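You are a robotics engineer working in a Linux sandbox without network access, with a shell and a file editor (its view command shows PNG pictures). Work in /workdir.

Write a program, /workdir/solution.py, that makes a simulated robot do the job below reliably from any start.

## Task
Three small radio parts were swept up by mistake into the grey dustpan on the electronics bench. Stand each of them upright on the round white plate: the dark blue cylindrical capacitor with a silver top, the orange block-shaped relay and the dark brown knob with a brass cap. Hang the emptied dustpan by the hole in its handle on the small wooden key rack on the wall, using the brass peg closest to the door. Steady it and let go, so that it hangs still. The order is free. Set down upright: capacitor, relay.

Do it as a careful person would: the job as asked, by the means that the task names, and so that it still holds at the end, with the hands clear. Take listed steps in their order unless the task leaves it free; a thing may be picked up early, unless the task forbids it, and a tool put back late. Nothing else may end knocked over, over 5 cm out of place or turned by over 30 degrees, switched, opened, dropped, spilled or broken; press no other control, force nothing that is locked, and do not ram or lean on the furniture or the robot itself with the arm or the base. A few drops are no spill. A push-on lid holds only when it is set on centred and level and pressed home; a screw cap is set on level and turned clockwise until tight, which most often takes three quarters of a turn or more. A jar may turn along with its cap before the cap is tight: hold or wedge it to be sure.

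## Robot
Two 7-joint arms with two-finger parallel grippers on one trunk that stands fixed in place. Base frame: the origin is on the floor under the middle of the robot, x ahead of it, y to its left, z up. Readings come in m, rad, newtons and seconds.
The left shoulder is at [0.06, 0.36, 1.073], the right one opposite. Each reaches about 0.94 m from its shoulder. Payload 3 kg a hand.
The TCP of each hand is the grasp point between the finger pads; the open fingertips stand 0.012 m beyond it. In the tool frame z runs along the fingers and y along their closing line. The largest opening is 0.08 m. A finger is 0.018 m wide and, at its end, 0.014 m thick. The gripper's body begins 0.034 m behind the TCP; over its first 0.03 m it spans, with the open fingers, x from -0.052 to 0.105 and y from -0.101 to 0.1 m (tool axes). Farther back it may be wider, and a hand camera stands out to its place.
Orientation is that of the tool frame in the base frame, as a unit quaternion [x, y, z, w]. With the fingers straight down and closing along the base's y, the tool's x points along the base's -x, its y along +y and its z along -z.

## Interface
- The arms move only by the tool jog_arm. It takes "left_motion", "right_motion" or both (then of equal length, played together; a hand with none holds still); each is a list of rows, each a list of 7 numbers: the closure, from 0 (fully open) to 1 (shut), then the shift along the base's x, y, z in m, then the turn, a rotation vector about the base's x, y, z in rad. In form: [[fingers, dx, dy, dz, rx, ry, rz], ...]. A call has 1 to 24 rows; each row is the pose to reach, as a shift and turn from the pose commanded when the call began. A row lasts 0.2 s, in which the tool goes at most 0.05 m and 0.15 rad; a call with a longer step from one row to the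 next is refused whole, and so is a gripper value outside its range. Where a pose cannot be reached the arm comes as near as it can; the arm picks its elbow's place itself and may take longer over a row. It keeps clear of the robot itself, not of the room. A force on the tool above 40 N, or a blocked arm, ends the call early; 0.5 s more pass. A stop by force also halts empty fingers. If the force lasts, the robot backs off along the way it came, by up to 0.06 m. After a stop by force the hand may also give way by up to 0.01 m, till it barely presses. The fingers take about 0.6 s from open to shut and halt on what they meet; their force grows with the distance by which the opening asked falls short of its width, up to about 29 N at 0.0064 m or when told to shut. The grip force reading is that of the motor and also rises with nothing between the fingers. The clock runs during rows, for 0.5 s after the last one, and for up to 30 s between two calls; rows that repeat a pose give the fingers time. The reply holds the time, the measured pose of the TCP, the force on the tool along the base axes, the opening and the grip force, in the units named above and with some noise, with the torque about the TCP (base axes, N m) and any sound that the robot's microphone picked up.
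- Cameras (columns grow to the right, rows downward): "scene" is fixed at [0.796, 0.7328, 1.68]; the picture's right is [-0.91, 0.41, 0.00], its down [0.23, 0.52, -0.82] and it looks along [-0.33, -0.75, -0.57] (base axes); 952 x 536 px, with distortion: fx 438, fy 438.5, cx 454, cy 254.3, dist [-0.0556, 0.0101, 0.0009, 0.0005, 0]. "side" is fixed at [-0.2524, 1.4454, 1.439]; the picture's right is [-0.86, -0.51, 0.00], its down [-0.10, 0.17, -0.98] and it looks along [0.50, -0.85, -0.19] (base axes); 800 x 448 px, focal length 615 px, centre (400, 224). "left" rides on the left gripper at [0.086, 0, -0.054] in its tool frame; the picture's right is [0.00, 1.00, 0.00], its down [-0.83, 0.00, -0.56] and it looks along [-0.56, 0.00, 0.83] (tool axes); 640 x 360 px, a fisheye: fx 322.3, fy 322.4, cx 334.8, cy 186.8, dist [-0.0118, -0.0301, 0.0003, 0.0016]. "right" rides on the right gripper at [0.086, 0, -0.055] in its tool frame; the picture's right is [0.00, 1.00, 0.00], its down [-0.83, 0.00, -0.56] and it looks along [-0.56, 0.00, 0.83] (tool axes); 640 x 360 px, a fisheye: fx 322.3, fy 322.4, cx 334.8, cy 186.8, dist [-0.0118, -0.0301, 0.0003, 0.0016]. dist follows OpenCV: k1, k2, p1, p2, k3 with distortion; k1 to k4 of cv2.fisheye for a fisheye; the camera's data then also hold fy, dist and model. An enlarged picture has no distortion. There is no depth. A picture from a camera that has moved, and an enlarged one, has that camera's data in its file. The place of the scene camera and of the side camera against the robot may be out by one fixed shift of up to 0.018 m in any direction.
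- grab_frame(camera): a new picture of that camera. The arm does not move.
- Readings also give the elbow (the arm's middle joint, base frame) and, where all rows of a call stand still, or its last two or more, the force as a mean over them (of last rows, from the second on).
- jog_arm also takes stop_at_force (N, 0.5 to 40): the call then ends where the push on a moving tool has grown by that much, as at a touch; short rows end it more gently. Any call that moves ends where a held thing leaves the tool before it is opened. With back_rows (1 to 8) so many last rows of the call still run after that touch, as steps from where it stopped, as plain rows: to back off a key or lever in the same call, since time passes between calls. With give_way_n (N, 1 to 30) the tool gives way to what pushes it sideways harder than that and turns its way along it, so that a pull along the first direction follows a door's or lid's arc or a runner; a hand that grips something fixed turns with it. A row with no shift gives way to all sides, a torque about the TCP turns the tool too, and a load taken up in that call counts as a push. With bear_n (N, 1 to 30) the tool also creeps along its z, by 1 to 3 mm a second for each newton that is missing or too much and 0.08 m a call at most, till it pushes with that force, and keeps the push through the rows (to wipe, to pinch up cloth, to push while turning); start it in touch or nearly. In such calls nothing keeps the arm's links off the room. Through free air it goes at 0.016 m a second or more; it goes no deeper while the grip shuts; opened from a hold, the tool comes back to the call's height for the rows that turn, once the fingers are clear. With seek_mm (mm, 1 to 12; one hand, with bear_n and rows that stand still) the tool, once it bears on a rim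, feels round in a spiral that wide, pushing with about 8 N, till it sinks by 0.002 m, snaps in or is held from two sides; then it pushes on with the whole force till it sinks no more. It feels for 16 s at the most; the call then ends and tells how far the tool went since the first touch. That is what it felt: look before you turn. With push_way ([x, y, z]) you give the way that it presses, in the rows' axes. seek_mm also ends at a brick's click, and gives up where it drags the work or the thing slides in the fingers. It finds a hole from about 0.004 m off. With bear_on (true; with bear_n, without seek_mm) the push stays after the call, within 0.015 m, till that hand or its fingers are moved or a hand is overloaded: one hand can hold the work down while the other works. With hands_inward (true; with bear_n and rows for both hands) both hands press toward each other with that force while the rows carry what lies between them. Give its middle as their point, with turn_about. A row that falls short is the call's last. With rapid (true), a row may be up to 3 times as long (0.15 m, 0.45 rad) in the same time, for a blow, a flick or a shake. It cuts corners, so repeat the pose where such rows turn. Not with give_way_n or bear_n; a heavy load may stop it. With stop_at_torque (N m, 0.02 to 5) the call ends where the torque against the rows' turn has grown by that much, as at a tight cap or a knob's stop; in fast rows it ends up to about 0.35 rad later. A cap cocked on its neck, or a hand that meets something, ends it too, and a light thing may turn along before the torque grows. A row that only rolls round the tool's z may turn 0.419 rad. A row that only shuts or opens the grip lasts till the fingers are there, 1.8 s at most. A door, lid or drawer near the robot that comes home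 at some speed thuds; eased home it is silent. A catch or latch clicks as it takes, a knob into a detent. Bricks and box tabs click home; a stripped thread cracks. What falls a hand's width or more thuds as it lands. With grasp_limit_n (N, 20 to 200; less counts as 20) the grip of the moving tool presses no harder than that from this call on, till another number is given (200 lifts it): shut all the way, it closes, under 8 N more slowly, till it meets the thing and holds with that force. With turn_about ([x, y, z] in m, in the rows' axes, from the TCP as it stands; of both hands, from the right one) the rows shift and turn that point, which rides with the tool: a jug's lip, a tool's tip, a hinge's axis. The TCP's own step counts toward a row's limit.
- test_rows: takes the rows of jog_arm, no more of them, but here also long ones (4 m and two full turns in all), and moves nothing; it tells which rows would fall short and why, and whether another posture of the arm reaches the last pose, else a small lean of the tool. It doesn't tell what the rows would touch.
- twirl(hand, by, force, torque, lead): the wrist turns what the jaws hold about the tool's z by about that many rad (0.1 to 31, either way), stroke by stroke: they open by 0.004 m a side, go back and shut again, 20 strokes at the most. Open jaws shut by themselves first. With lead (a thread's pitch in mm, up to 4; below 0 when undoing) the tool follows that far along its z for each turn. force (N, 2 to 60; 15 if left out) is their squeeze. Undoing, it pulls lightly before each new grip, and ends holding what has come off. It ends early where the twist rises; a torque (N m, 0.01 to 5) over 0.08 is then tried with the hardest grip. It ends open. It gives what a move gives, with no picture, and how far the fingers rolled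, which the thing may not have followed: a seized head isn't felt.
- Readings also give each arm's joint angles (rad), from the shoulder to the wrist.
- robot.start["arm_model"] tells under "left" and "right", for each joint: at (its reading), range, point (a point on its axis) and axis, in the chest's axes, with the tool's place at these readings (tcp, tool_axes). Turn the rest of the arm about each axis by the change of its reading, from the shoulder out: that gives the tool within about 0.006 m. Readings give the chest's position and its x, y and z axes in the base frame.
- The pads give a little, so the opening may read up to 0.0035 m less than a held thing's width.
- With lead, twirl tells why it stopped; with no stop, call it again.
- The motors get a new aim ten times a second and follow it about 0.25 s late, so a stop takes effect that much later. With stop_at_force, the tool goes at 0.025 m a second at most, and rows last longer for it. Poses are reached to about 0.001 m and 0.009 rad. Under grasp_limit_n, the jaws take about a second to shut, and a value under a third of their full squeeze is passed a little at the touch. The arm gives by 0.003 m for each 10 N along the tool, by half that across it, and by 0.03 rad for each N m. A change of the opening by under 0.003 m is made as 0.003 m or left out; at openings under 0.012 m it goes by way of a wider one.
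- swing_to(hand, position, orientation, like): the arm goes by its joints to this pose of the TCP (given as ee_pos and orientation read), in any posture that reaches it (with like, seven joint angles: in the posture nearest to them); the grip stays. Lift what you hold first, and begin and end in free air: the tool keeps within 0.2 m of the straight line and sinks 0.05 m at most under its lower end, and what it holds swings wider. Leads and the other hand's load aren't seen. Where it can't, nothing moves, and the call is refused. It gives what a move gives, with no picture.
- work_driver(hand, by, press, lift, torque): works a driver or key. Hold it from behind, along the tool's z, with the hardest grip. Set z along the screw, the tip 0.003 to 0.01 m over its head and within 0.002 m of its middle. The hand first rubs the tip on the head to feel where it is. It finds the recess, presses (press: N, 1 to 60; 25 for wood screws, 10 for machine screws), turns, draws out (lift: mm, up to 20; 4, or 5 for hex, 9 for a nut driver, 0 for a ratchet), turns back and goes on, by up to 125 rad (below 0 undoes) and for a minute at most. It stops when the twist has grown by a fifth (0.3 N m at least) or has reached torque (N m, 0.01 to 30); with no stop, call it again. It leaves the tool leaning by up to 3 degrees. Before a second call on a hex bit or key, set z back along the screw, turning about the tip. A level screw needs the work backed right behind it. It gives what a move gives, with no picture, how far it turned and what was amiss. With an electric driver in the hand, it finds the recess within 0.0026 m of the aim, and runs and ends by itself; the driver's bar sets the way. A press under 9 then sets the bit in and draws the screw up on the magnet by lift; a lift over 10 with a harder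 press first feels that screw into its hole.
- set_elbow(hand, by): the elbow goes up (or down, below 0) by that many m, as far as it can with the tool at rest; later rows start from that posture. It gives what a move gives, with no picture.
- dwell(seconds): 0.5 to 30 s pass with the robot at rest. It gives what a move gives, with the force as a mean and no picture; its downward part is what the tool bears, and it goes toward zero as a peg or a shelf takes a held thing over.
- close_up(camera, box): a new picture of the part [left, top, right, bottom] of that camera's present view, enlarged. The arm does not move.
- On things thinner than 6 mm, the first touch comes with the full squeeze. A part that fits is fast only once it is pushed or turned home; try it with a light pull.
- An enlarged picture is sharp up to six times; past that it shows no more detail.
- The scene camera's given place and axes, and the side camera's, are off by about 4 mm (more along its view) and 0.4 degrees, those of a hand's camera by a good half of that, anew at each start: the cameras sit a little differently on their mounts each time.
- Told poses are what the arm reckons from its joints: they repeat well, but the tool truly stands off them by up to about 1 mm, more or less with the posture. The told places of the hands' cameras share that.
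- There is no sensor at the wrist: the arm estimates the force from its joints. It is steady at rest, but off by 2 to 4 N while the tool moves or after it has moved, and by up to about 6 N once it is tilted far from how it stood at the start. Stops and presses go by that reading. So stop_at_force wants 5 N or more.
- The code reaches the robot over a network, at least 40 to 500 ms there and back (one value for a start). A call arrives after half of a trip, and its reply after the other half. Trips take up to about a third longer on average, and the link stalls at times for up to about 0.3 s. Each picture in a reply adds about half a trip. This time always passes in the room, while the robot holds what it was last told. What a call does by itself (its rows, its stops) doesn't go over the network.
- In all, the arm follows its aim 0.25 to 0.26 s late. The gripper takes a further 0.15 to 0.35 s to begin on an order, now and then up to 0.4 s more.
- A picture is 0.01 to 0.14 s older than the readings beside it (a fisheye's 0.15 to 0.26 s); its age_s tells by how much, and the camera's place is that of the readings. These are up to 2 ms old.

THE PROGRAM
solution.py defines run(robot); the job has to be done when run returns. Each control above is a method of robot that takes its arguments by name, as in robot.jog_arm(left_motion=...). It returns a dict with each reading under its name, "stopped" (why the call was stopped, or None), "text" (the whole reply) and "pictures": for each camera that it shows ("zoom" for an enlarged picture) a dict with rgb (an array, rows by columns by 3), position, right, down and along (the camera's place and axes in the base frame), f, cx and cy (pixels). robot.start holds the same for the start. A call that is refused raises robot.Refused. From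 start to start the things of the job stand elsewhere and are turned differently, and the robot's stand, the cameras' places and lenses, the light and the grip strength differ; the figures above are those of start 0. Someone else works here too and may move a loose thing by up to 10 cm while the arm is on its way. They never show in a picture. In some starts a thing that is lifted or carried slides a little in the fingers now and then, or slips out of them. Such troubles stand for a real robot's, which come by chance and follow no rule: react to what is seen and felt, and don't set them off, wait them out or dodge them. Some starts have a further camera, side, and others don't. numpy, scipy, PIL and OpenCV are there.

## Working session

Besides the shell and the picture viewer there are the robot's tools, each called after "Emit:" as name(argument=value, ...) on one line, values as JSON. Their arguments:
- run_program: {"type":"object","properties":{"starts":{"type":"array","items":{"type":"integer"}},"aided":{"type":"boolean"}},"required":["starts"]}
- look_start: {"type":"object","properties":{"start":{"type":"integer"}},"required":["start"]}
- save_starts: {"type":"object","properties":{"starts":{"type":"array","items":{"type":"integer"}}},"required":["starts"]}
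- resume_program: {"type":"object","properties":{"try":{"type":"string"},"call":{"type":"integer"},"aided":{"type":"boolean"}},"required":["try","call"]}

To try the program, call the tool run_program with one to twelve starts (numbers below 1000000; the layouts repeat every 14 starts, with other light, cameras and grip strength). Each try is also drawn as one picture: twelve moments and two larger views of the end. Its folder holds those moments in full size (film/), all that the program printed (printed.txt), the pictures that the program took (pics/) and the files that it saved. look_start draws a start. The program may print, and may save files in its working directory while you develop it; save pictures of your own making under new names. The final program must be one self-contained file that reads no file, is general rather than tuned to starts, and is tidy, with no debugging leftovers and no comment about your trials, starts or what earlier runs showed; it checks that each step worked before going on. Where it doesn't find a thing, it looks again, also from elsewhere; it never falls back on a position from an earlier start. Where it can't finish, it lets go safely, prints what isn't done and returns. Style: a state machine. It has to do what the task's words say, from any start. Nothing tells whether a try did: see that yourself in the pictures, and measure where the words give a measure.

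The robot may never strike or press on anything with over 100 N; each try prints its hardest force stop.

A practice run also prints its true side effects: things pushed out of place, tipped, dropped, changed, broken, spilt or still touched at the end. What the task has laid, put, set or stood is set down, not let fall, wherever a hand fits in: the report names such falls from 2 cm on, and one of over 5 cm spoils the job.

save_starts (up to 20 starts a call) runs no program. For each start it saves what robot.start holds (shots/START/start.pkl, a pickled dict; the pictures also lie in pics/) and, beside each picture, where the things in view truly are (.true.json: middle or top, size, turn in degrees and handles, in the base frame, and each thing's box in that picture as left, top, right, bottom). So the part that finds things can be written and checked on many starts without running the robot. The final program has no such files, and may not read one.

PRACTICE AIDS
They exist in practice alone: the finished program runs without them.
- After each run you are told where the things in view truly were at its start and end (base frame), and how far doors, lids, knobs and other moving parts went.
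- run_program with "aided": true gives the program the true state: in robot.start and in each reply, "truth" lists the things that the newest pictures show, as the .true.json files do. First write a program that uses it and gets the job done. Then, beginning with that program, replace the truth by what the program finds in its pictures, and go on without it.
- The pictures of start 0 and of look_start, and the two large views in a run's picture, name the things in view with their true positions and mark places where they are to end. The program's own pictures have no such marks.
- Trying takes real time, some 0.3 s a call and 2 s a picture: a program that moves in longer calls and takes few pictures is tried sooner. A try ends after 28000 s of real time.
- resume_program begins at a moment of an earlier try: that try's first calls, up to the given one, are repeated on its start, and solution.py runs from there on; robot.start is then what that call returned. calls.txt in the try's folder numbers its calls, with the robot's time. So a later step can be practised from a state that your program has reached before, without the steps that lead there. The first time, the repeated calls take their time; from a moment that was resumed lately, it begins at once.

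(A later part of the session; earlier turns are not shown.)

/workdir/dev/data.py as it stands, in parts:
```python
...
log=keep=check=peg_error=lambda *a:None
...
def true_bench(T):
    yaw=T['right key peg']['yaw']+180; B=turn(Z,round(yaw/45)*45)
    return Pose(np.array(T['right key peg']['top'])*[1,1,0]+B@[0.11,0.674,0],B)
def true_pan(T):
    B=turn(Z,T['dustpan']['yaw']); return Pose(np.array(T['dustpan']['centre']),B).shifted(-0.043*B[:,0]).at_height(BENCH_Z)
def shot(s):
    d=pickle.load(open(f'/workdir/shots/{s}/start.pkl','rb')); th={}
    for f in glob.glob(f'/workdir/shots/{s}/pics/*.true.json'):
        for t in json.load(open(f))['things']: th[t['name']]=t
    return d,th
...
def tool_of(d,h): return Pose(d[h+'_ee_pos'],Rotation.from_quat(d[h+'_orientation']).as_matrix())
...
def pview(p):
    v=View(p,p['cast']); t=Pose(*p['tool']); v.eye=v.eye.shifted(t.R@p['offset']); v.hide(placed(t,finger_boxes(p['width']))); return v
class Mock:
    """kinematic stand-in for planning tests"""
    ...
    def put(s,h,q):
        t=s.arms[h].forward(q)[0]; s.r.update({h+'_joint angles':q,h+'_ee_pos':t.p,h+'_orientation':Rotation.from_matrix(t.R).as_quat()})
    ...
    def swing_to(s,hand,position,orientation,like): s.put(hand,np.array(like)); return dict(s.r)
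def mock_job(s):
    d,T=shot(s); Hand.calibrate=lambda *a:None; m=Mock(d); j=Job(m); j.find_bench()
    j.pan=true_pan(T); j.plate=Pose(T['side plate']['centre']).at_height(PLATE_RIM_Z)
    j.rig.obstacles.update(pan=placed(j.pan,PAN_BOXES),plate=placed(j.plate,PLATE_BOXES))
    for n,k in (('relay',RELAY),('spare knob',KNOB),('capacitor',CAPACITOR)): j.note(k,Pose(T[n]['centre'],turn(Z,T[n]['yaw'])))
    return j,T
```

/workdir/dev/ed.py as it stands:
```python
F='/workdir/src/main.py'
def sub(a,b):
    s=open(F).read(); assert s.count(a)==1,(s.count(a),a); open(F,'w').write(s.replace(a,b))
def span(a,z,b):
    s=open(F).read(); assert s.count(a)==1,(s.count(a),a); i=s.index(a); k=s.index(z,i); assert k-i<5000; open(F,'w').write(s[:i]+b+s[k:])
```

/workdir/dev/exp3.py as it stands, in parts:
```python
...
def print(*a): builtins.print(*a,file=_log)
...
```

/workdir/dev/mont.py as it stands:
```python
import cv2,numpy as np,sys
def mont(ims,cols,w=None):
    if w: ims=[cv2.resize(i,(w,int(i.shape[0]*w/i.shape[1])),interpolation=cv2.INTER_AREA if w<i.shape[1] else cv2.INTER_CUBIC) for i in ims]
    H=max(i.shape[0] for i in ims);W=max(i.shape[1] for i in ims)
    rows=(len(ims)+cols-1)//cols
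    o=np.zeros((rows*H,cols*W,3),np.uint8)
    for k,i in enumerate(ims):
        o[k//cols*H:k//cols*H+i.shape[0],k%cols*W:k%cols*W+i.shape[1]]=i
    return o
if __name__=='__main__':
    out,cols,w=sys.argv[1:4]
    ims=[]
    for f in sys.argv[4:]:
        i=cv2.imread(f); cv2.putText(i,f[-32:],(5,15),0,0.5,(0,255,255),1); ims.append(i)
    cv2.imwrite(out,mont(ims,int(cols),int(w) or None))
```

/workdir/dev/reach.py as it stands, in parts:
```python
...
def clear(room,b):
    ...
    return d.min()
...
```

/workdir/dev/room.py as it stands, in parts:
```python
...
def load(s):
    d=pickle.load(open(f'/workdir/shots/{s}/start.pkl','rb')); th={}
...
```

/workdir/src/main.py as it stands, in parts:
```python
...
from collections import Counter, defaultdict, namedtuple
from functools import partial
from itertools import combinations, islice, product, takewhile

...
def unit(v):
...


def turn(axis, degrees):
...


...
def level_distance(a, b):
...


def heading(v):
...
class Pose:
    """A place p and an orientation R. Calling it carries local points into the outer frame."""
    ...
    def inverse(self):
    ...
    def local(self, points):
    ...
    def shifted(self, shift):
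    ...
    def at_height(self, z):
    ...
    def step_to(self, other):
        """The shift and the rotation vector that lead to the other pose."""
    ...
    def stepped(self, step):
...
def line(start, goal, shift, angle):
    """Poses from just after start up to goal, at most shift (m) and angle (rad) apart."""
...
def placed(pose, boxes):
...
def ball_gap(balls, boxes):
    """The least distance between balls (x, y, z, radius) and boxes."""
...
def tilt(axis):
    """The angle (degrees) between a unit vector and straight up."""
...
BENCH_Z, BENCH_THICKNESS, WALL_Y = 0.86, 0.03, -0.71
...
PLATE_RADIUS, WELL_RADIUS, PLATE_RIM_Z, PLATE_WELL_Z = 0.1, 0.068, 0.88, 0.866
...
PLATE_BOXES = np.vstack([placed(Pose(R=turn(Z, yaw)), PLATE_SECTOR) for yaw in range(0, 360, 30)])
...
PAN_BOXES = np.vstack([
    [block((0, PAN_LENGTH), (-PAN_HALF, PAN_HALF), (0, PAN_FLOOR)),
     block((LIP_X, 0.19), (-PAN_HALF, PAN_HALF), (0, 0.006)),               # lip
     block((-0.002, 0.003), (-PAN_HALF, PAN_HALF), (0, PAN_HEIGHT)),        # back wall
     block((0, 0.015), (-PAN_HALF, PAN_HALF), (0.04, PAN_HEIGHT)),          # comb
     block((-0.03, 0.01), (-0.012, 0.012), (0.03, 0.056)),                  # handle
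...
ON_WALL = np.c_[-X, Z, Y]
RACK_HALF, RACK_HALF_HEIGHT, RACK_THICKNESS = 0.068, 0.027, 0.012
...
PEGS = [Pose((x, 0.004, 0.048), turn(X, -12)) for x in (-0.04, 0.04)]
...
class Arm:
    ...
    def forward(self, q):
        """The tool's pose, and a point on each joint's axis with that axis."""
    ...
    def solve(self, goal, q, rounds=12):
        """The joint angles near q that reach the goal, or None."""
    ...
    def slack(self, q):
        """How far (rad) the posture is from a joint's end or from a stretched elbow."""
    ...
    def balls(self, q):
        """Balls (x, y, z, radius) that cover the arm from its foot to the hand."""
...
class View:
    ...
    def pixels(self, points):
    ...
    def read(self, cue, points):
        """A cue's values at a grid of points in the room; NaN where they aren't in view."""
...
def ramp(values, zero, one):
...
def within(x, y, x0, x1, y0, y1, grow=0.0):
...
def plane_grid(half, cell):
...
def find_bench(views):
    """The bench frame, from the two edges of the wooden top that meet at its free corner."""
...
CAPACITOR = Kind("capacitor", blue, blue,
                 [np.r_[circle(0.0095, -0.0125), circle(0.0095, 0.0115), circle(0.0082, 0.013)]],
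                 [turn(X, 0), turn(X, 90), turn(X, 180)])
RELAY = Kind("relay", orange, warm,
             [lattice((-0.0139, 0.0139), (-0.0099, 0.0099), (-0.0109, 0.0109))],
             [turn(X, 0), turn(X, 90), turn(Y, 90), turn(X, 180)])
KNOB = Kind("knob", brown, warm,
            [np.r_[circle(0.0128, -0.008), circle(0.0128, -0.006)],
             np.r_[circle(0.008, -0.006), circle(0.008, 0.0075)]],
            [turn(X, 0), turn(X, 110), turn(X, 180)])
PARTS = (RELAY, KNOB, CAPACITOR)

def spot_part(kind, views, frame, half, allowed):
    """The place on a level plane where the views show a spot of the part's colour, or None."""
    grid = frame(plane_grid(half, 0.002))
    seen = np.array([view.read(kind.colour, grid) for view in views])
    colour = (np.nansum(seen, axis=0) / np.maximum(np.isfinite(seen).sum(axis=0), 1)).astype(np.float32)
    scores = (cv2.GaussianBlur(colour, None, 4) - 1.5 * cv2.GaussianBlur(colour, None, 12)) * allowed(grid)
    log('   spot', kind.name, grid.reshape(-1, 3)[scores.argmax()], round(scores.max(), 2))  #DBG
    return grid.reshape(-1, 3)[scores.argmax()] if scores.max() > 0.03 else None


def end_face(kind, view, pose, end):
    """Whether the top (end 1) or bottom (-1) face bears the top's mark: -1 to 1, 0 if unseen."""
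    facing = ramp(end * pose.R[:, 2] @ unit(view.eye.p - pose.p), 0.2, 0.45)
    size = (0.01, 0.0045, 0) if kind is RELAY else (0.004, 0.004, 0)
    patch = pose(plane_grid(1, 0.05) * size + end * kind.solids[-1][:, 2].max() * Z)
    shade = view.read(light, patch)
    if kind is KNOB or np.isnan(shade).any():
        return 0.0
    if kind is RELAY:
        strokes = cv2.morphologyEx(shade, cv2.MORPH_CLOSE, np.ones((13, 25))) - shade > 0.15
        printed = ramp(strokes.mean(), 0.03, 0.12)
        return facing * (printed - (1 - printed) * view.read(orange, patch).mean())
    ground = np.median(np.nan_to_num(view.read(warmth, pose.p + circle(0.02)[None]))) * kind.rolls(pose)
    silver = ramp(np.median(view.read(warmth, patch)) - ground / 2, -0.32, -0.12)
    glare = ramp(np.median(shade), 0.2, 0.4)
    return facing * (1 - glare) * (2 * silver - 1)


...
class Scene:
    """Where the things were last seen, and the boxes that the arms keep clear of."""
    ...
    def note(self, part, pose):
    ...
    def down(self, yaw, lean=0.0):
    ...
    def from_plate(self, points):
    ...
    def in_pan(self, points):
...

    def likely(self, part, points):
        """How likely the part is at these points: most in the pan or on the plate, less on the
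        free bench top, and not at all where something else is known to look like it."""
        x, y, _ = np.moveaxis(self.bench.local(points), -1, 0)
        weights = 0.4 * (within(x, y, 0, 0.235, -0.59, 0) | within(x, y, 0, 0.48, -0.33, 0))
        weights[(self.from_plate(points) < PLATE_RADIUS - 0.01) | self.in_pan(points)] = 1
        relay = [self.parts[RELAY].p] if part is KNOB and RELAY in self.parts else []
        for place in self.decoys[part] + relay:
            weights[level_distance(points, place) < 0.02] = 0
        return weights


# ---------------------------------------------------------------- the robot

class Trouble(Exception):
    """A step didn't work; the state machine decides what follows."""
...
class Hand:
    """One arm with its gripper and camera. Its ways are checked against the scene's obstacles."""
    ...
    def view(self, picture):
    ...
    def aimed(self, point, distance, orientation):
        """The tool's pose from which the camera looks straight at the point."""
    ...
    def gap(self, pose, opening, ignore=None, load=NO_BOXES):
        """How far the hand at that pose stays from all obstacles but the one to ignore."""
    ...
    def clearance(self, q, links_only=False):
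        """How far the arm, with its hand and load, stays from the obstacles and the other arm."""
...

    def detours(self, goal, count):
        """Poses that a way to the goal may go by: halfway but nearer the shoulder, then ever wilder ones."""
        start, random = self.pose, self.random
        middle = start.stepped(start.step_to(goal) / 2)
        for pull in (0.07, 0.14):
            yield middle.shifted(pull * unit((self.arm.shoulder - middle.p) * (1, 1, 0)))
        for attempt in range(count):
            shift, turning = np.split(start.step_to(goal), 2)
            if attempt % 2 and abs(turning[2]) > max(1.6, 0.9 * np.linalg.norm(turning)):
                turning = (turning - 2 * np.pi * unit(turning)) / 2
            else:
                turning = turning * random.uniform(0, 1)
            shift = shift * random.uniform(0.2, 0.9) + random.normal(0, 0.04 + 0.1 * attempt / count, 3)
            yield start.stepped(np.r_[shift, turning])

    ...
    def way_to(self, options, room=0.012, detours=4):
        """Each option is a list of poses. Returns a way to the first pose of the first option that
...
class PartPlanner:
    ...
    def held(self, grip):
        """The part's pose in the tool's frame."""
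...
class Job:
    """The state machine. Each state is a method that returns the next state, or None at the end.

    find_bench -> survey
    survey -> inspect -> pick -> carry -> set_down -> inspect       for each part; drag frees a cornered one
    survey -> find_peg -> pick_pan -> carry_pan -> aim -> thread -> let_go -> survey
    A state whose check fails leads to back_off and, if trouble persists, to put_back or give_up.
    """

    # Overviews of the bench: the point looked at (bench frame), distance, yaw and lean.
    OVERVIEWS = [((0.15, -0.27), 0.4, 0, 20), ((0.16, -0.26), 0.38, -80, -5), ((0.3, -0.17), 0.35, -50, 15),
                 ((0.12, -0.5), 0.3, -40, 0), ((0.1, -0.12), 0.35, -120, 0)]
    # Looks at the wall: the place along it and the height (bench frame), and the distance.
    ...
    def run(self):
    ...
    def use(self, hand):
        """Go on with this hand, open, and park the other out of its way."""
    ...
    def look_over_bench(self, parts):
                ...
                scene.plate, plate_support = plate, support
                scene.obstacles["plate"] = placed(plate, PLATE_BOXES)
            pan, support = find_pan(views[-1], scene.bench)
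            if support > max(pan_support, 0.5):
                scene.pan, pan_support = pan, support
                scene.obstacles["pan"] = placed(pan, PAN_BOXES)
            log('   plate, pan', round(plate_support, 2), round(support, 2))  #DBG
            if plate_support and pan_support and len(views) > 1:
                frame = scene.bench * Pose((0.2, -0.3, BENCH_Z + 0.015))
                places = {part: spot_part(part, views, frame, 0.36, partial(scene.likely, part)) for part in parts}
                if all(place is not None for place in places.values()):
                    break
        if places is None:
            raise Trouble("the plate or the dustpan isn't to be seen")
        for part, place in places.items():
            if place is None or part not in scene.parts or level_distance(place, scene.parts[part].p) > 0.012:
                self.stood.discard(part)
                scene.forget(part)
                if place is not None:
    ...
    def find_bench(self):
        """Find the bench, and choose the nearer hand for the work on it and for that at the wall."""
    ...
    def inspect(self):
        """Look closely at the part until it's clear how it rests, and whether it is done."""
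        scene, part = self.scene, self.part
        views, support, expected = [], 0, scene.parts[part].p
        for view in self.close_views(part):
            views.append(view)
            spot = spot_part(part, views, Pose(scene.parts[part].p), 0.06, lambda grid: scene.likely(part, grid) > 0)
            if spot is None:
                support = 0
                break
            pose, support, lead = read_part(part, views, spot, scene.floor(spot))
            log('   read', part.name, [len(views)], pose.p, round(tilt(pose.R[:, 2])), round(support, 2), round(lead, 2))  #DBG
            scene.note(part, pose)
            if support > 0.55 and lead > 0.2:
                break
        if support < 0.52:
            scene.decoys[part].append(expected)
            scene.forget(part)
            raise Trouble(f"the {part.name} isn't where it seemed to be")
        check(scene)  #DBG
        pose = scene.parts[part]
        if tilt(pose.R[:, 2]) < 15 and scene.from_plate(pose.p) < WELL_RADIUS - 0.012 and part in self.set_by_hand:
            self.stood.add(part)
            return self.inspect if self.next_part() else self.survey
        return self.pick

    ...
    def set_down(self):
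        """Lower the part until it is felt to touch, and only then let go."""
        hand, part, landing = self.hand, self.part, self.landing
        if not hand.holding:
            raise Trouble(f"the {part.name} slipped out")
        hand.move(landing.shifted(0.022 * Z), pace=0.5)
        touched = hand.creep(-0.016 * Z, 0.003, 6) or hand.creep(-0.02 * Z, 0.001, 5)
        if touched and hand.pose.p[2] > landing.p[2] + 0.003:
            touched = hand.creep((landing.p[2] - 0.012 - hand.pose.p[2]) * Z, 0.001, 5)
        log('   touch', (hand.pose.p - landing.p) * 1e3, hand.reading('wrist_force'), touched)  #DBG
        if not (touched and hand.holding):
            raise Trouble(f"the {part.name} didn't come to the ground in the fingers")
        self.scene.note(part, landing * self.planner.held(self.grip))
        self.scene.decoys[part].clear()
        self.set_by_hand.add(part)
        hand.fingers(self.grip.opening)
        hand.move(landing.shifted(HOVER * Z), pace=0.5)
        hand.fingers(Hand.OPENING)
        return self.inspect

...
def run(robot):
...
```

```bash
cd /workdir/dev && python - <<'E'
s=open('data.py').read()
i=s.index('def mock_job')
s=s[:i]+'''def mock_job(s):
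    d,T=shot(s); Hand.calibrate=lambda *a:None; m=Mock(d); j=Job(m); j.find_bench(); c=j.scene
    c.pan=true_pan(T); c.plate=Pose(T['side plate']['centre']).at_height(PLATE_RIM_Z)
    c.obstacles.update(pan=placed(c.pan,PAN_BOXES),plate=placed(c.plate,PLATE_BOXES))
    for n,k in (('relay',RELAY),('spare knob',KNOB),('capacitor',CAPACITOR)): c.note(k,Pose(T[n]['centre'],turn(Z,T[n]['yaw'])))
    return j,T
'''
open('data.py','w').write(s)
E
cat > t24.py <<'E'
exec(open('/workdir/dev/data.py').read())
j,T=mock_job(45); c=j.scene; m=j.rig.robot; h=j.hand
j.use(h)
c.note(RELAY,Pose((0.694,0.02,0.877),turn(Z,165))); c.note(KNOB,Pose((0.769,0.012,0.874)))
m.put('left',np.array([0.469,1.014,-0.025,0.869,0.023,1.259,1.239])); m.r['left_gripper_width']=0.08; j.rig.reading=dict(m.r)
print(h.pose.p, c.bench.local(h.pose.p), h.clearance(h.joints), h.clearance(h.joints,True))
place=c.parts[KNOB].p
for yaw in (-20,-50,10,-80,40):
  for far,lean in ((0.18,0),(0.15,0),(0.2,-20)):
    g=h.aimed(place,far,c.down(yaw,lean)); q=h.joints; out=[]
    for pose in line(h.pose,g,0.025,0.12):
        q=h.arm.solve(pose,q)
        if q is None: out.append('X'); break
        out.append('%.0f/%.0f'%(h.clearance(q)*1e3,h.clearance(q,True)*1e3))
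    print(yaw,far,lean,c.bench.local(g.p),round(h.gap(g,0.08),3),out,q is not None and round(h.arm.slack(q),2), bool(h.way_to([[g]])))
E
python t24.py
```

```text
[0.77  0.011 0.924] [ 0.099 -0.545  0.924] 0.01102825539401077 0.01102825539401077
-20 0.18 0 [ 0.084 -0.54   0.967] -0.026 ['5/17', '-11/15', '-26/1'] 0.38 False
-20 0.15 0 [ 0.1   -0.546  0.943] -0.01 ['11/16', '-0/21', '-10/22'] 0.28 False
-20 0.2 -20 [ 0.04  -0.524  0.968] -0.007 ['-4/12', '-29/12', '-38/18', '-29/24', '-7/30'] 0.89 False
-50 0.18 0 [ 0.088 -0.533  0.967] -0.028 ['10/17', '-2/22', '-14/22', '-24/22', '-30/17', '-29/11', '-29/6', '-28/0'] 0.44 False
-50 0.15 0 [ 0.099 -0.546  0.943] -0.031 ['11/16', '1/21', '-9/22', '-19/22', '-27/21', '-32/21', '-31/21', '-31/21'] 0.28 False
-50 0.2 -20 [ 0.058 -0.497  0.968] 0.038 ['2/21', '-18/24', '-25/30', '-21/26', '-18/22', '-4/19', '17/17', '15/15'] 1.15 False
10 0.18 0 [ 0.084 -0.548  0.967] 0.01 ['5/5', '-1/-1'] 0.27 False
10 0.15 0 [ 0.101 -0.545  0.943] 0.01 ['7/7', '4/4'] 0.28 False
10 0.2 -20 [ 0.038 -0.556  0.968] -0.049 ['-3/-3', '-22/-13', '-44/-15', '-49/-12'] 0.38 False
-80 0.18 0 [ 0.095 -0.529  0.967] 0.016 ['10/17', '-1/23', '-12/24', '-22/25', '-28/25', '-26/22', '-25/19', '-26/15', '-16/11', '-4/8', '4/4', '0/0'] 0.45 False
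-80 0.15 0 [ 0.098 -0.546  0.943] 0.003 ['10/16', '-1/21', '-12/22', '-21/22', '-30/21', '-31/21', '-31/21', '-31/21', '-28/21', '-18/21', '-7/21', '3/21'] 0.29 False
-80 0.2 -20 [ 0.087 -0.482  0.968] 0.06 ['7/24', '-7/29', '-20/34', '-15/31', '-10/29', '-7/26', '2/24', '16/22', '20/20', '18/18', '17/17', '19/19'] 1.13 False
40 0.18 0 [ 0.088 -0.555  0.967] -0.038 ['4/4', '-3/-3', '-9/-9', '-18/-16', '-29/-21', '-38/-26'] 0.11 False
40 0.15 0 [ 0.101 -0.544  0.943] -0.029 ['6/6', '2/2', '-5/-2', '-16/-6', '-25/-8', '-29/-9'] 0.17 False
40 0.2 -20 [ 0.052 -0.585  0.968] -0.054 ['-2/-2', '-17/-17', 'X'] False False
```

```bash
cd /workdir/dev && cp ../src/main.py /tmp/main_v7.py && python - <<'E'
from ed import *
span('def spot_part(kind, views, frame, half, allowed):','def end_face(','''def colour_spots(kind, views, frame, half, weight):
    """The places on a level plane where the views show a spot of the part's colour, and their scores."""
    grid = frame(plane_grid(half, 0.002))
    seen = np.array([view.read(kind.colour, grid) for view in views])
    colour = (np.nansum(seen, axis=0) / np.maximum(np.isfinite(seen).sum(axis=0), 1)).astype(np.float32)
    scores = (cv2.GaussianBlur(colour, None, 4) - 1.5 * cv2.GaussianBlur(colour, None, 12)) * weight(grid)
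    peaks = (scores == cv2.dilate(scores, np.ones((5, 5)))) & (scores > 0)
    return grid[peaks], scores[peaks]


''')
span('    def likely(self, part, points):','\n\n# ---------------------------------------------------------------- the robot','''    def likely(self, points):
        """How likely a part is at these points: most in the pan or on the plate, less on the free bench top."""
        x, y, _ = np.moveaxis(self.bench.local(points), -1, 0)
        weights = 0.4 * (within(x, y, 0, 0.235, -0.59, 0) | within(x, y, 0, 0.48, -0.33, 0))
        weights[(self.from_plate(points) < PLATE_RADIUS - 0.01) | self.in_pan(points)] = 1
        return weights

    def spot(self, part, views, near=None):
        """The part's likeliest place in the views, on the whole bench or near a point; None if it has none.

        A spot counts for less each time that it has proved to be something else, and so do the
        relay's shaded faces, which have the knob's colour."""
        if near is None:
            frame = self.bench * Pose((0.2, -0.3, BENCH_Z + 0.015))
            places, scores = colour_spots(part, views, frame, 0.36, self.likely)
        else:
            places, scores = colour_spots(part, views, Pose(near), 0.06, lambda grid: self.likely(grid) > 0)
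        for decoy in self.decoys[part]:
            scores[level_distance(places, decoy) < 0.02] *= 0.25
        if part is KNOB and RELAY in self.parts:
            scores *= ramp(level_distance(places, self.parts[RELAY].p), 0.017, 0.027)
        if len(scores): log('   spot', part.name, places[scores.argmax()], np.sort(scores)[:-3:-1])  #DBG
        return places[scores.argmax()] if scores.max(initial=0) > 0.03 else None
''')
sub('''                frame = scene.bench * Pose((0.2, -0.3, BENCH_Z + 0.015))
                places = {part: spot_part(part, views, frame, 0.36, partial(scene.likely, part)) for part in parts}
''','''                places = {part: scene.spot(part, views) for part in parts}
''')
sub('from functools import partial\n','')
sub('''spot = spot_part(part, views, Pose(scene.parts[part].p), 0.06, lambda grid: scene.likely(part, grid) > 0)''','''spot = scene.spot(part, views, near=scene.parts[part].p)''')
sub('''        if support < 0.52:
            scene.decoys[part].append(expected)
''','''        if not views:
            raise Trouble(f"there is no way to look at the {part.name}")
        if support < 0.52:
            scene.decoys[part].append(expected)
''')
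sub('''        pose = scene.parts[part]
        if tilt(pose''','''        scene.decoys[part] = [decoy for decoy in scene.decoys[part] if level_distance(decoy, pose.p) > 0.035]
        if tilt(pose''')
sub('''        self.scene.decoys[part].clear()
        self.set_by_hand.add''','''        self.set_by_hand.add''')
span('    def detours(self, goal, count):','        for attempt in range(count):','''    def detours(self, goal, count):
        """Poses that a way to the goal may go by: first some nearer the shoulder, then ever wilder ones."""
        start, random = self.pose, self.random
        middle = start.stepped(start.step_to(goal) / 2)
        for pose, pull in ((middle, 0.07), (start, 0.07), (middle, 0.14), (start, 0.14)):
            yield pose.shifted(pull * unit((self.arm.shoulder - pose.p) * (1, 1, 0)))
''')
E
python t24.py | awk '{print $1,$2,$3,$NF}'
cat > t25.py <<'E'
# old against new spotting on stored pictures
exec(open('/workdir/dev/data.py').read())
O={'log':log,'keep':log,'check':log}; exec(open('/tmp/main_v7.py').read(),O)
from functools import partial
N={'relay':RELAY,'spare knob':KNOB,'capacitor':CAPACITOR}; ON={'relay':O['RELAY'],'spare knob':O['KNOB'],'capacitor':O['CAPACITOR']}
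import itertools
res=defaultdict(list)
for f in sorted(glob.glob('/workdir/runs/0[12][0-9]_start*/out.pkl')):
    r=f.split('/')[-2]
    if r[:3]<'015': continue
    P=pickle.load(open(f,'rb'))
    if not P or 'state' not in P[0]: continue
    try: B=true_bench(next(p['truth'] for p in P if 'right key peg' in p['truth']))
    except StopIteration: continue
    for st,g in itertools.groupby(enumerate(P),key=lambda e:e[1]['state']):
        g=list(g); T=g[-1][1]['truth']
        if not st.startswith(('survey','inspect')) or 'dustpan' not in T: continue
        cs=[]
        for C,NN in ((Scene,N),(O['Scene'],ON)):
            c=C(); c.bench=B; c.pan=true_pan(T); c.pan_hangs=T['dustpan']['centre'][2]>1; c.plate=Pose(T['side plate']['centre']).at_height(PLATE_RIM_Z); c.parts[NN['relay']]=Pose(T['relay']['centre']); cs.append(c)
        if st.startswith('survey'):
            if g[0][0]<6: g=g[1:]
            V=[pview(p) for _,p in g[:2]]; fr=B*Pose((0.2,-0.3,BENCH_Z+0.015))
            for n in N:
                a=cs[0].spot(N[n],V); b=O['spot_part'](N[n],V,fr,0.36,partial(cs[1].likely,ON[n]))
                e=[999 if x is None else level_distance(x,np.array(T[n]['centre']))*1e3 for x in (a,b)]; res['s'+n].append(e)
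                if (e[0]>15)!=(e[1]>15): print(r,g[0][0],st,n,np.round(e),'relay dist',round(level_distance(np.array(T[n]['centre']),np.array(T['relay']['centre']))*1e3))
        else:
            n={'knob':'spare knob'}.get(st.split()[1],st.split()[1]); t=np.array(T[n]['centre']); V=[pview(g[0][1])]
            if V[0].lens is not None or np.abs(V[0].pixels(t)-V[0].centre).max()>V[0].centre[0]*0.7: continue
            a=cs[0].spot(N[n],V,t); b=O['spot_part'](N[n],V,Pose(t),0.06,lambda gr:cs[1].likely(ON[n],gr)>0)
            e=[999 if x is None else level_distance(x,t)*1e3 for x in (a,b)]; res['i'+n].append(e)
            if (e[0]>15)!=(e[1]>15): print(r,g[0][0],st,n,np.round(e))
for k,v in res.items(): v=np.array(v); print(k,len(v),(v>15).sum(0),np.median(v,0))
E
timeout 550 python t25.py
```

```text
[0.77 0.011 0.924] 0.01102825539401077
-20 0.18 0 False
-20 0.15 0 False
-20 0.2 -20 False
-50 0.18 0 False
-50 0.15 0 False
-50 0.2 -20 False
10 0.18 0 False
10 0.15 0 False
10 0.2 -20 False
-80 0.18 0 False
-80 0.15 0 False
-80 0.2 -20 False
40 0.18 0 False
40 0.15 0 False
40 0.2 -20 False
016_start0 34 survey knob spare knob [  7. 115.] relay dist 121
016_start0 40 survey knob spare knob [  6. 115.] relay dist 121
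016_start0 46 survey knob spare knob [ 4. 93.] relay dist 97
016_start0 53 survey knob spare knob [  7. 101.] relay dist 105
016_start21 61 survey knob spare knob [  6. 100.] relay dist 108
016_start21 67 survey knob spare knob [  6. 100.] relay dist 108
016_start21 70 survey knob spare knob [  4. 100.] relay dist 108
016_start21 74 survey capacitor spare knob [  4. 100.] relay dist 108
016_start21 77 survey capacitor spare knob [  4. 100.] relay dist 108
016_start21 81 survey capacitor spare knob [  4. 100.] relay dist 108
016_start21 85 survey capacitor spare knob [  6. 100.] relay dist 108
016_start21 89 survey capacitor spare knob [  4. 100.] relay dist 108
016_start21 107 survey capacitor spare knob [ 4. 93.] relay dist 105
019_start18 50 survey knob spare knob [  1. 211.] relay dist 209
019_start18 91 survey knob spare knob [  5. 214.] relay dist 211
019_start18 97 survey knob spare knob [  5. 214.] relay dist 211
019_start18 100 survey knob spare knob [  5. 214.] relay dist 211
019_start24 23 survey knob spare knob [13. 76.] relay dist 85
019_start24 28 survey knob spare knob [ 9. 99.] relay dist 108
019_start3 36 survey knob spare knob [  2. 138.] relay dist 147
019_start3 42 survey knob spare knob [  2. 138.] relay dist 147
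srelay 246 [8 8] [5. 5.]
sspare knob 246 [ 6 27] [6.64  7.189]
scapacitor 246 [9 9] [3.657 3.657]
irelay 112 [2 2] [4. 4.]
ispare knob 100 [0 0] [4.472 4.472]
icapacitor 136 [2 2] [4.472 4.472]
```

```bash
cd /workdir/dev && cat > t24b.py <<'E'
exec(open('/workdir/dev/t24.py').read().split('for yaw in')[0])
def tr(q,gs):
    out=[]
    for g in gs:
      for pose in line(h.arm.forward(q)[0],g,0.025,0.12):
        q=h.arm.solve(pose,q)
        if q is None: return out+['X']
        out.append('%.0f/%.0f'%(h.clearance(q)*1e3,h.clearance(q,True)*1e3))
      out.append('|')
    return out
g=h.aimed(place,0.2,c.down(-50,-20))
print(c.bench.local(h.arm.shoulder), heading(c.bench.R.T@h.pose.R[:,1])-90)
for v in h.detours(g,0): print(c.bench.local(v.p),tr(h.joints,[v,g]))
for d in ((0,0.07,0),(0,0.07,0.02),(0,0.1,0.04),(0,0.14,0.04),(-0.03,0.1,0.03)): print(d,tr(h.joints,[h.pose.shifted(c.bench.R@d),g]))
B=h.arm.balls(h.joints)
for k,b in c.obstacles.items(): print(k if isinstance(k,str) else k.name,[(i,round(ball_gap(B[i:i+1],b),3)) for i in range(len(B)) if ball_gap(B[i:i+1],b)<0.03])
E
python t24b.py
```

```text
[0.77  0.011 0.924] [ 0.099 -0.545  0.924] 0.01102825539401077 0.01102825539401077
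[-0.152  0.205  1.073] 0.007119885865435549
[ 0.057 -0.454  0.946] ['2/30', '-11/36', '6/32', '21/29', '26/26', '|', '22/22', '19/19', '17/17', '15/15', '|']
[ 0.077 -0.479  0.924] ['15/33', '8/44', '13/44', '|', '14/39', '13/34', '10/30', '5/26', '7/22', '11/19', '17/17', '15/15', '|']
[ 0.036 -0.387  0.946] ['5/33', '-4/38', '18/35', '33/33', '32/32', '38/38', '49/53', '|', '41/41', '31/31', '24/24', '18/18', '15/15', '|']
[ 0.055 -0.412  0.924] ['15/33', '8/44', '13/44', '24/44', '24/44', '24/46', '|', '30/40', '34/34', '30/30', '26/26', '22/22', '20/20', '17/17', '15/15', '|']
(0, 0.07, 0) ['22/34', '22/44', '22/44', '|', '19/39', '19/34', '16/30', '11/26', '9/22', '12/19', '17/17', '15/15', '|']
(0, 0.07, 0.02) ['22/34', '22/31', '22/24', '|', '19/22', '19/19', '16/17', '11/16', '9/15', '12/14', '14/14', '15/15', '|']
(0, 0.1, 0.04) ['22/31', '22/28', '20/20', '12/12', '4/4', '|', '4/4', '4/4', '5/5', '6/6', '7/7', '9/9', '12/12', '15/15', '|']
(0, 0.14, 0.04) ['22/34', '22/31', '22/24', '18/18', '11/11', '10/10', '|', '7/7', '5/5', '5/5', '6/6', '7/7', '9/9', '12/12', '15/15', '|']
(-0.03, 0.1, 0.03) ['16/30', '10/32', '6/26', '20/20', '14/14', '|', '13/13', '12/12', '11/11', '11/11', '11/11', '12/12', '13/13', '15/15', '|']
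furniture [(18, np.float64(0.022)), (19, np.float64(0.022)), (20, np.float64(0.022)), (21, np.float64(0.011))]
pan []
plate []
relay []
knob []
capacitor []
```

```bash
cd /workdir/dev && python - <<'E'
from ed import *
span('    def detours(self, goal, count):','        for attempt in range(count):','''    def detours(self, goal, count):
        """Poses that a way to the goal may go by: nearer the shoulder, out from the wall, then ever wilder ones."""
        start, random = self.pose, self.random
        middle = start.stepped(start.step_to(goal) / 2)
        for pull in (0.07, 0.14):
            yield middle.shifted(pull * unit((self.arm.shoulder - middle.p) * (1, 1, 0)))
        for end, pull in ((start, 0.07), (start, 0.14), (goal, 0.14)):
            yield end.shifted(pull * self.scene.bench.R[:, 1])
''')
E
python t24.py | awk '{print $1,$2,$3,$NF}' | grep True
cat t13.py | head -70; cat t21.py | head -60
```

```text
-50 0.2 -20 True
-80 0.2 -20 True
from t12 import *
from multiprocessing import Pool
def case(a):
    s,k,x,y,rest,yaw=a
    j,T=mock_job(s); j.use(j.bench_hand); h=j.hand; part=j.PARTS[k]
    for pt,d,yy,l in j.OVERVIEWS[:1]: h.travel([[h.aimed(j.bench((*pt,BENCH_Z)),d,j.down(yy,l))]])
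    for o,sp in zip([p for p in j.PARTS if p is not part],Pose(j.plate.p,j.bench.R@turn(Z,120))(circle(0.04,-0.002,3))): j.note(o,Pose(sp))
    R=j.pan.R@turn(Z,yaw)@part.rests[rest]; p=j.pan((x,y,0)); p[2]=j.floor(p)-(part.points@R[2]).min(); j.note(part,Pose(p,R)); o=[]
    try:
        for i in range(6):
            o.append(do_part(j,part))
            if j.from_plate(j.poses[part].p)<0.05 and tilt(j.poses[part].R[:,2])<5: break
    except Trouble as e: o.append('FAIL '+str(e))
    return a,' | '.join(o)
if __name__=='__main__':
    s=int(sys.argv[1])
    C=[(s,k,x,y,0,0) for k in (2,) for x,y in ((0.017,-0.06),(0.021,-0.107),(0.013,-0.109),(0.03,-0.137),(0.02,0))]+[(s,1,0.02,-0.1,0,0),(s,1,0.1,0,1,0),(s,1,0.1,0,2,0),(s,2,0.1,0,2,0),(s,0,0.1,0,2,30)]
    C+=[(s,k,x,y,1,yaw) for k in (0,2) for x,y,yaw in ((0.1,-0.06,90),(0.03,-0.06,40),(0.06,-0.1,180),(-0.01,-0.24,50),(0.05,-0.15,130))]+[(s,2,0.016,-0.089,1,-90),(s,2,0.016,-0.108,1,-90),(s,2,0.013,-0.07,1,0)]
    for a,r in Pool(os.cpu_count()).imap(case,C): print(a[1:],r,flush=True)
from data import *
from multiprocessing import Pool
N={'relay':(RELAY,'relay'),'knob':(KNOB,'spare knob'),'capacitor':(CAPACITOR,'capacitor')}
def groups(r):
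    G=[];cur=None
    for l in open('/workdir/runs/'+r.replace('_','_start')+'/log.txt'):
        if l.startswith('STATE'): cur=[] if 'inspect' in l else None; G.append((l.split()[2],cur))
        elif l.startswith('   pic') and cur is not None: cur.append(int(l.split()[1]))
    return [g for g in G if g[1]]
def case(r):
    P=pics(r); out=[]; seen=set()
    for name,ns in groups(r):
        k,tn=N[name]; T=P[ns[-1]]['truth']; t=T[tn]; c=np.array(t['centre']); key=(name,tuple((c*100).round()),len(ns))
        if key in seen or c[2]<0.8: continue
        seen.add(key); j=Job.__new__(Job); j.pan=true_pan(T); j.plate=Pose(T['side plate']['centre']); j.hung=False
        if T['dustpan']['centre'][2]>1: continue
        vs=[]; o=[]; place=c+[0.004,-0.003,0]; bad=False
        for n in ns:
            v=pview(P[n])
            if np.abs(v.pixels(c)/v.light.shape[0]-0.5).max()>0.4: continue
            s=np.linspace(c,v.eye.p,50)[2:]
            if ball_gap(np.c_[s,np.full(48,0.004)],placed(j.pan,PAN_BOXES))<0: o.append('hid'); continue
            vs.append(v); spot=spot_part(k,vs,Pose(place),0.06,lambda p:1)
            if spot is None: o.append('nospot'); bad=True; break
            pose,s,lead=read_part(k,vs,spot,j.floor(spot)); place=pose.p; e=np.linalg.norm(pose.p-c)*1e3; tl=tilt(pose.R[:,2])
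            o.append(f'#{n} e{e:.0f} t{tl:.0f}@{heading(pose.R[:,2]):.0f} {s:.2f}/{lead:.2f}'); bad=e>3 or abs(tl-t['tilt'])>14 or s<0.55 or lead<0.2
            if s>0.55 and lead>0.2: break
        if bad: out.append(f"{r} {name} t{t['tilt']} y{t['yaw']:.0f} {np.round(j.pan.local(c)*1e3)}: "+' | '.join(o))
    return '\n'.join(out+[f'{r} {len(seen)} cases'])
if __name__=='__main__':
    for o in Pool(2).imap(case,sys.argv[1:]): print(o)
```

```bash
cd /workdir/dev && grep -h "rack \[" ../runs/020_*/log.txt | head -3; grep -h "held" ../runs/020_start42/log.txt; cat > sim.py <<'E'
# whole state machine on a kinematic mock with faked perception
import data as D
from data import *
from multiprocessing import Pool
import io,contextlib
def case(a):
    s,seed,spread=a; rg=np.random.default_rng(seed*100+s); d,T=shot(s); Hand.calibrate=lambda *a:None
    def noisy(p,mm,deg=0): return Pose(p.p+rg.normal(0,mm*1e-3,3)*(1,1,0),turn(Z,rg.normal(0,deg+1e-9))@p.R)
    B=true_bench(T); W=dict(pan=true_pan(T),plate=Pose(T['side plate']['centre']).at_height(PLATE_RIM_Z))
    if spread:
        l=B.local(W['plate'].p); l[:2]=rg.uniform((0.1,-0.56),(0.15,-0.42)); W['plate']=Pose(B(l))
    for n,k in (('relay',RELAY),('spare knob',KNOB),('capacitor',CAPACITOR)): W[k]=Pose(T[n]['centre'],turn(Z,T[n]['yaw']))
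    if rg.uniform()<0.5:
        k=PARTS[rg.integers(3)]
        while True:
            p=W['pan']((rg.uniform(0.02,0.15),rg.uniform(-0.1,0.1),0)); p[2]=W[k].p[2]
            if level_distance(p,W[k].p)<0.1 and all(level_distance(p,W[o].p)>0.035 for o in PARTS if o is not k): break
        W[k]=Pose(p,W[k].R)
    m=Mock(d); m.dwell=lambda seconds:dict(m.r); j=Job(m); states=[]
    D.log=lambda *a:states.append(a[1]) if a[0]=='STATE' else None
    Bn=noisy(B,3,0.4); D.find_bench=lambda v:(Bn,1); Hand.look=lambda h:None; Hand.zoom=lambda h,p,r:None
    D.find_plate=lambda v,b:(noisy(W['plate'],1.5),rg.uniform(.9,1)); D.find_pan=lambda v,b:(noisy(W['pan'],1.5,0.5),0.8); D.plate_tint=lambda *a:0
    Scene.spot=lambda c,k,v,near=None:noisy(W[k],3).p
    D.read_part=lambda k,v,p,f:(noisy(W[k],1,2),0.9,0.5*(rg.uniform()<0.7)); D.judge_part=lambda *a:(1,1)
    rack=B*Pose((-0.07,WALL_Y+RACK_THICKNESS,1.328),ON_WALL); D.find_rack=lambda v,b:(rack,1); D.peg_by_door=lambda v,r:r*PEGS[1]; D.refit_peg=lambda v,p,s:(p,1)
    D.fit=lambda v,c,o,p,*a:(p,1); D.refit_held_pan=lambda v,t,p:(t*Pose(R=turn(Y,rg.uniform(0,2)))*t.inverse()*p if states[-1]!='thread' else p,1)
    jog=m.jog_arm; held={}
    def jog_arm(**k):
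        jog(**k); h=j.hand; n=h.name
        if n+'_motion' not in k: return dict(m.r)
        t=tool_of(m.r,n)
        if k[n+'_motion'][-1][0]==1 and states[-1]!='drag':
            m.r[n+'_gripper_width']=0.022
            if j.part: W[j.part]=t*held.setdefault(0,t.inverse()*W[j.part])
        else: held.clear()
        return dict(m.r)
    m.jog_arm=jog_arm
    if not hasattr(Hand,'_creep'): Hand._creep=Hand.creep
    def creep(h,shift,row,force):
        if force==5:
            if states[-1]=='set_down': Hand._creep(h,j.landing.p-h.pose.p,row,force)
            return 'touch'
        if states[-1]=='drag' and row==0.002: W[j.part]=W[j.part].shifted(shift)
        return Hand._creep(h,shift,row,force)
    Hand.creep=creep; o=io.StringIO(); t0=time.process_time()
    with contextlib.redirect_stdout(o):
        try: j.run()
        except Exception:
            import traceback; print(traceback.format_exc())
    return a,B.local(W['plate'].p)[:2],m.n,round(time.process_time()-t0),o.getvalue().strip().replace('\n',' | ')[-500:]
if __name__=='__main__':
    C=[(s,seed,int(sys.argv[3])) for seed in range(int(sys.argv[1]),int(sys.argv[2])) for s in range(14)]; n=0; ts=[]
    for r in Pool(2).imap_unordered(case,C):
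        ts.append(r[3])
        if r[-1]!='Done.': print(*r,flush=True)
        else: n+=1
    print('clean',n,'of',len(C),'cpu',np.median(ts),max(ts))
E
time timeout 560 python sim.py 0 4 0
```

```text
   rack [-0.068 -0.698  1.327] 0.97
   rack [-0.068 -0.698  1.331] 0.98
   rack [-0.071 -0.698  1.329] 0.98
   held [ 0.05  -0.106 -0.067] [-46.102  -0.161  44.648] 0.7
   held [-0.597  2.104 -0.258] [-46.59   -0.108  41.618] 0.55
   held [ 0.437 -1.735  0.309] [-46.19    0.404  44.708] 0.72
   held [-0.257  0.189  0.012] [-46.219  -0.192  44.426] 0.66
(1, 0, 0) [ 0.089 -0.444] 93 9 inspect: the left hand fell short of its goal | Done.
(4, 0, 0) [ 0.099 -0.449] 93 36 find_peg: the right hand has no free way | find_peg: the right hand has no free way | Done.
(11, 0, 0) [ 0.094 -0.434] 91 7 inspect: the left hand fell short of its goal | Done.
(12, 1, 0) [ 0.118 -0.438] 95 8 inspect: the left hand fell short of its goal | Done.
(4, 1, 0) [ 0.099 -0.449] 96 51 survey: the right hand fell short of its goal | Done.
(4, 3, 0) [ 0.099 -0.449] 91 43 find_peg: the right hand has no free way | Done.
(4, 2, 0) [ 0.099 -0.449] 123 187 find_peg: the right hand has no free way | find_peg: the right hand has no free way | find_peg: the right hand has no free way | find_peg: the right hand has no free way | Done.
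(8, 3, 0) [ 0.095 -0.48 ] 84 191 late or the dustpan isn't to be seen | survey: the plate or the dustpan isn't to be seen | survey: the plate or the dustpan isn't to be seen | survey: the plate or the dustpan isn't to be seen | survey: the plate or the dustpan isn't to be seen | survey: the plate or the dustpan isn't to be seen | survey: the plate or the dustpan isn't to be seen | survey: the plate or the dustpan isn't to be seen | survey: the plate or the dustpan isn't to be seen | Not done: the dustpan doesn't hang on its peg
clean 48 of 56 cpu 6.0 191
real	7m36.215s
user	13m20.594s
sys	0m0.589s
```

```bash
cd /workdir/dev && python - <<'E'
s=open('sim.py').read()
s=s.replace("""    D.log=lambda *a:states.append(a[1]) if a[0]=='STATE' else None
""","""    def lg(*a):
        if a[0]=='STATE': states.append(a[1])
        if V and a[0].strip() in('STATE','way','TROUBLE','untwist','grip'): print(*a[:3] if a[0]=='STATE' else a,*([j.scene.bench.local(j.hand.pose.p),round(heading(B.R.T@j.hand.pose.R[:,1])-90),'clear',round(j.hand.clearance(j.hand.joints),4),j.hand.joints] if a[0]=='TROUBLE' else []),file=sys.stderr)
        if V and a[0]=='TROUBLE': D.J=j; raise KeyboardInterrupt
    D.log=lg
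""").replace("def case(a):","def case(a,V=0):")
open('sim.py','w').write(s)
E
cat > one.py <<'E'
from sim import *
try: print(case(tuple(map(int,sys.argv[1:4])),1))
except KeyboardInterrupt: j=D.J; h=j.hand; c=j.scene
def tr(q,gs):
    out=[]
    for g in gs:
      for pose in line(h.arm.forward(q)[0],g,0.025,0.12):
        q=h.arm.solve(pose,q)
        if q is None: return ' '.join(out+['X'])
        out.append('%.0f/%.0f'%(h.clearance(q)*1e3,h.clearance(q,True)*1e3))
      out.append('|')
    return ' '.join(out)+' slack %.2f'%h.arm.slack(q)
if len(sys.argv)>4: exec(sys.argv[4])
E
(python one.py 8 3 0 2>&1 | tail -12; python one.py 1 0 0 'print(h.arm.low,h.arm.high)' 2>&1 | tail -6) > /tmp/a.txt & (python one.py 4 0 0 2>&1 | tail -12; python one.py 11 0 0 2>&1 | tail -5) > /tmp/b.txt; wait; cat /tmp/a.txt /tmp/b.txt
```

```text
   untwist [-1.971 -1.291  1.184  1.818  0.972  2.025 -0.925] [-1.971 -1.291  1.184  1.818  0.972  2.025 -0.925]
   untwist [-2.158 -1.623  0.966  1.781  1.21   2.319 -1.07 ] [-2.158 -1.623  0.966  1.781  1.21   2.319 -1.07 ]
STATE find_peg None
   way left 0 2 4 1 0.025 [-2.258 -1.028  0.475  1.621  0.615  2.396 -1.519]
   untwist [-2.394 -1.083  0.451  1.602  0.663  2.465 -1.623] [-2.394 -1.083  0.451  1.602  0.663  2.465 -1.623]
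   untwist [-2.784 -1.218  0.33   1.536  0.768  2.689 -1.951] [-2.784 -1.218  0.33   1.536  0.768  2.689 -1.951]
   way right 0 2 40 1 0.025 [ 0.828 -0.219 -0.051  1.996 -1.583  1.566 -1.364]
   way right 0 1 4 1 0.012 [ 0.753 -0.142 -0.157  2.024 -1.65   1.399 -1.253]
   way right 0 1 4 1 0.012 [ 0.749 -0.103 -0.161  2.113 -1.67   1.4   -1.124]
STATE pick_pan None
   way left 0 2 4 1 0.025 [-2.784 -1.218  0.33   1.536  0.768  2.689 -1.951]
TROUBLE the right hand has no free way [-0.107 -0.599  1.269] -270 clear 0.0234 [ 0.749 -0.103 -0.161  2.113 -1.67   1.4   -1.124]
STATE inspect knob
   way left 1 42 4 1 0.012 [ 0.292  0.388  0.264  1.901 -0.13   0.869  1.064]
   way left 1 42 4 1 0.012 [ 0.079  0.427  0.506  1.893 -0.262  0.887 -0.415]
   way left 1 42 4 2 0.012 [-0.323  0.596  0.962  1.884 -0.589  0.976 -3.363]
TROUBLE the left hand fell short of its goal [ 0.046 -0.438  0.943] 33 clear 0.0252 [ 0.334  0.34   0.208  1.968 -0.093  0.843  1.956]
[-2.862 -1.728 -2.862  0.105 -2.862 -0.576 -3.648] [2.862 1.728 2.862 3.037 2.862 3.124 2.077]
STATE set_down capacitor
STATE inspect capacitor
   way right 1 42 4 1 0.007 [ 0.077 -0.208 -0.101  2.663 -0.033  0.686  0.365]
STATE survey None
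   way left 0 2 4 1 0.025 [-0.371 -0.617 -0.075  1.712 -0.049  2.045 -0.456]
   way right 0 6 10 3 0.006 [ 0.251 -0.003  0.117  1.785  0.129  1.684  0.374]
   way right 1 6 10 1 0.012 [ 0.382 -0.025  0.325  2.001 -0.084  1.182  1.799]
   untwist [ 0.667 -0.023  0.044  2.001 -0.092  1.183  1.805] [ 0.667 -0.023  0.044  2.001 -0.092  1.183  1.805]
STATE find_peg None
   way left 0 2 4 1 0.025 [-0.371 -0.617 -0.075  1.712 -0.049  2.045 -0.456]
   way right 0 2 40 2 0.025 [ 0.64  -0.557  0.293  1.859 -1.735  2.472 -1.974]
TROUBLE the right hand has no free way [-0.15  -0.435  1.59 ] 89 clear 0.0331 [ 0.638 -0.557  0.294  1.86  -1.734  2.471 -1.974]
STATE inspect capacitor
   way left 1 42 4 1 0.012 [ 0.074  0.476  0.502  1.807 -0.279  0.929  1.122]
   way left 1 42 4 1 0.012 [-0.151  0.545  0.769  1.819 -0.454  0.963 -0.334]
   way left 1 42 4 2 0.012 [-0.459  0.868  1.219  1.776 -0.89   1.172 -3.245]
TROUBLE the left hand fell short of its goal [ 0.116 -0.45   0.947] 32 clear 0.0206 [ 0.132  0.405  0.421  1.891 -0.209  0.888  2.   ]
```

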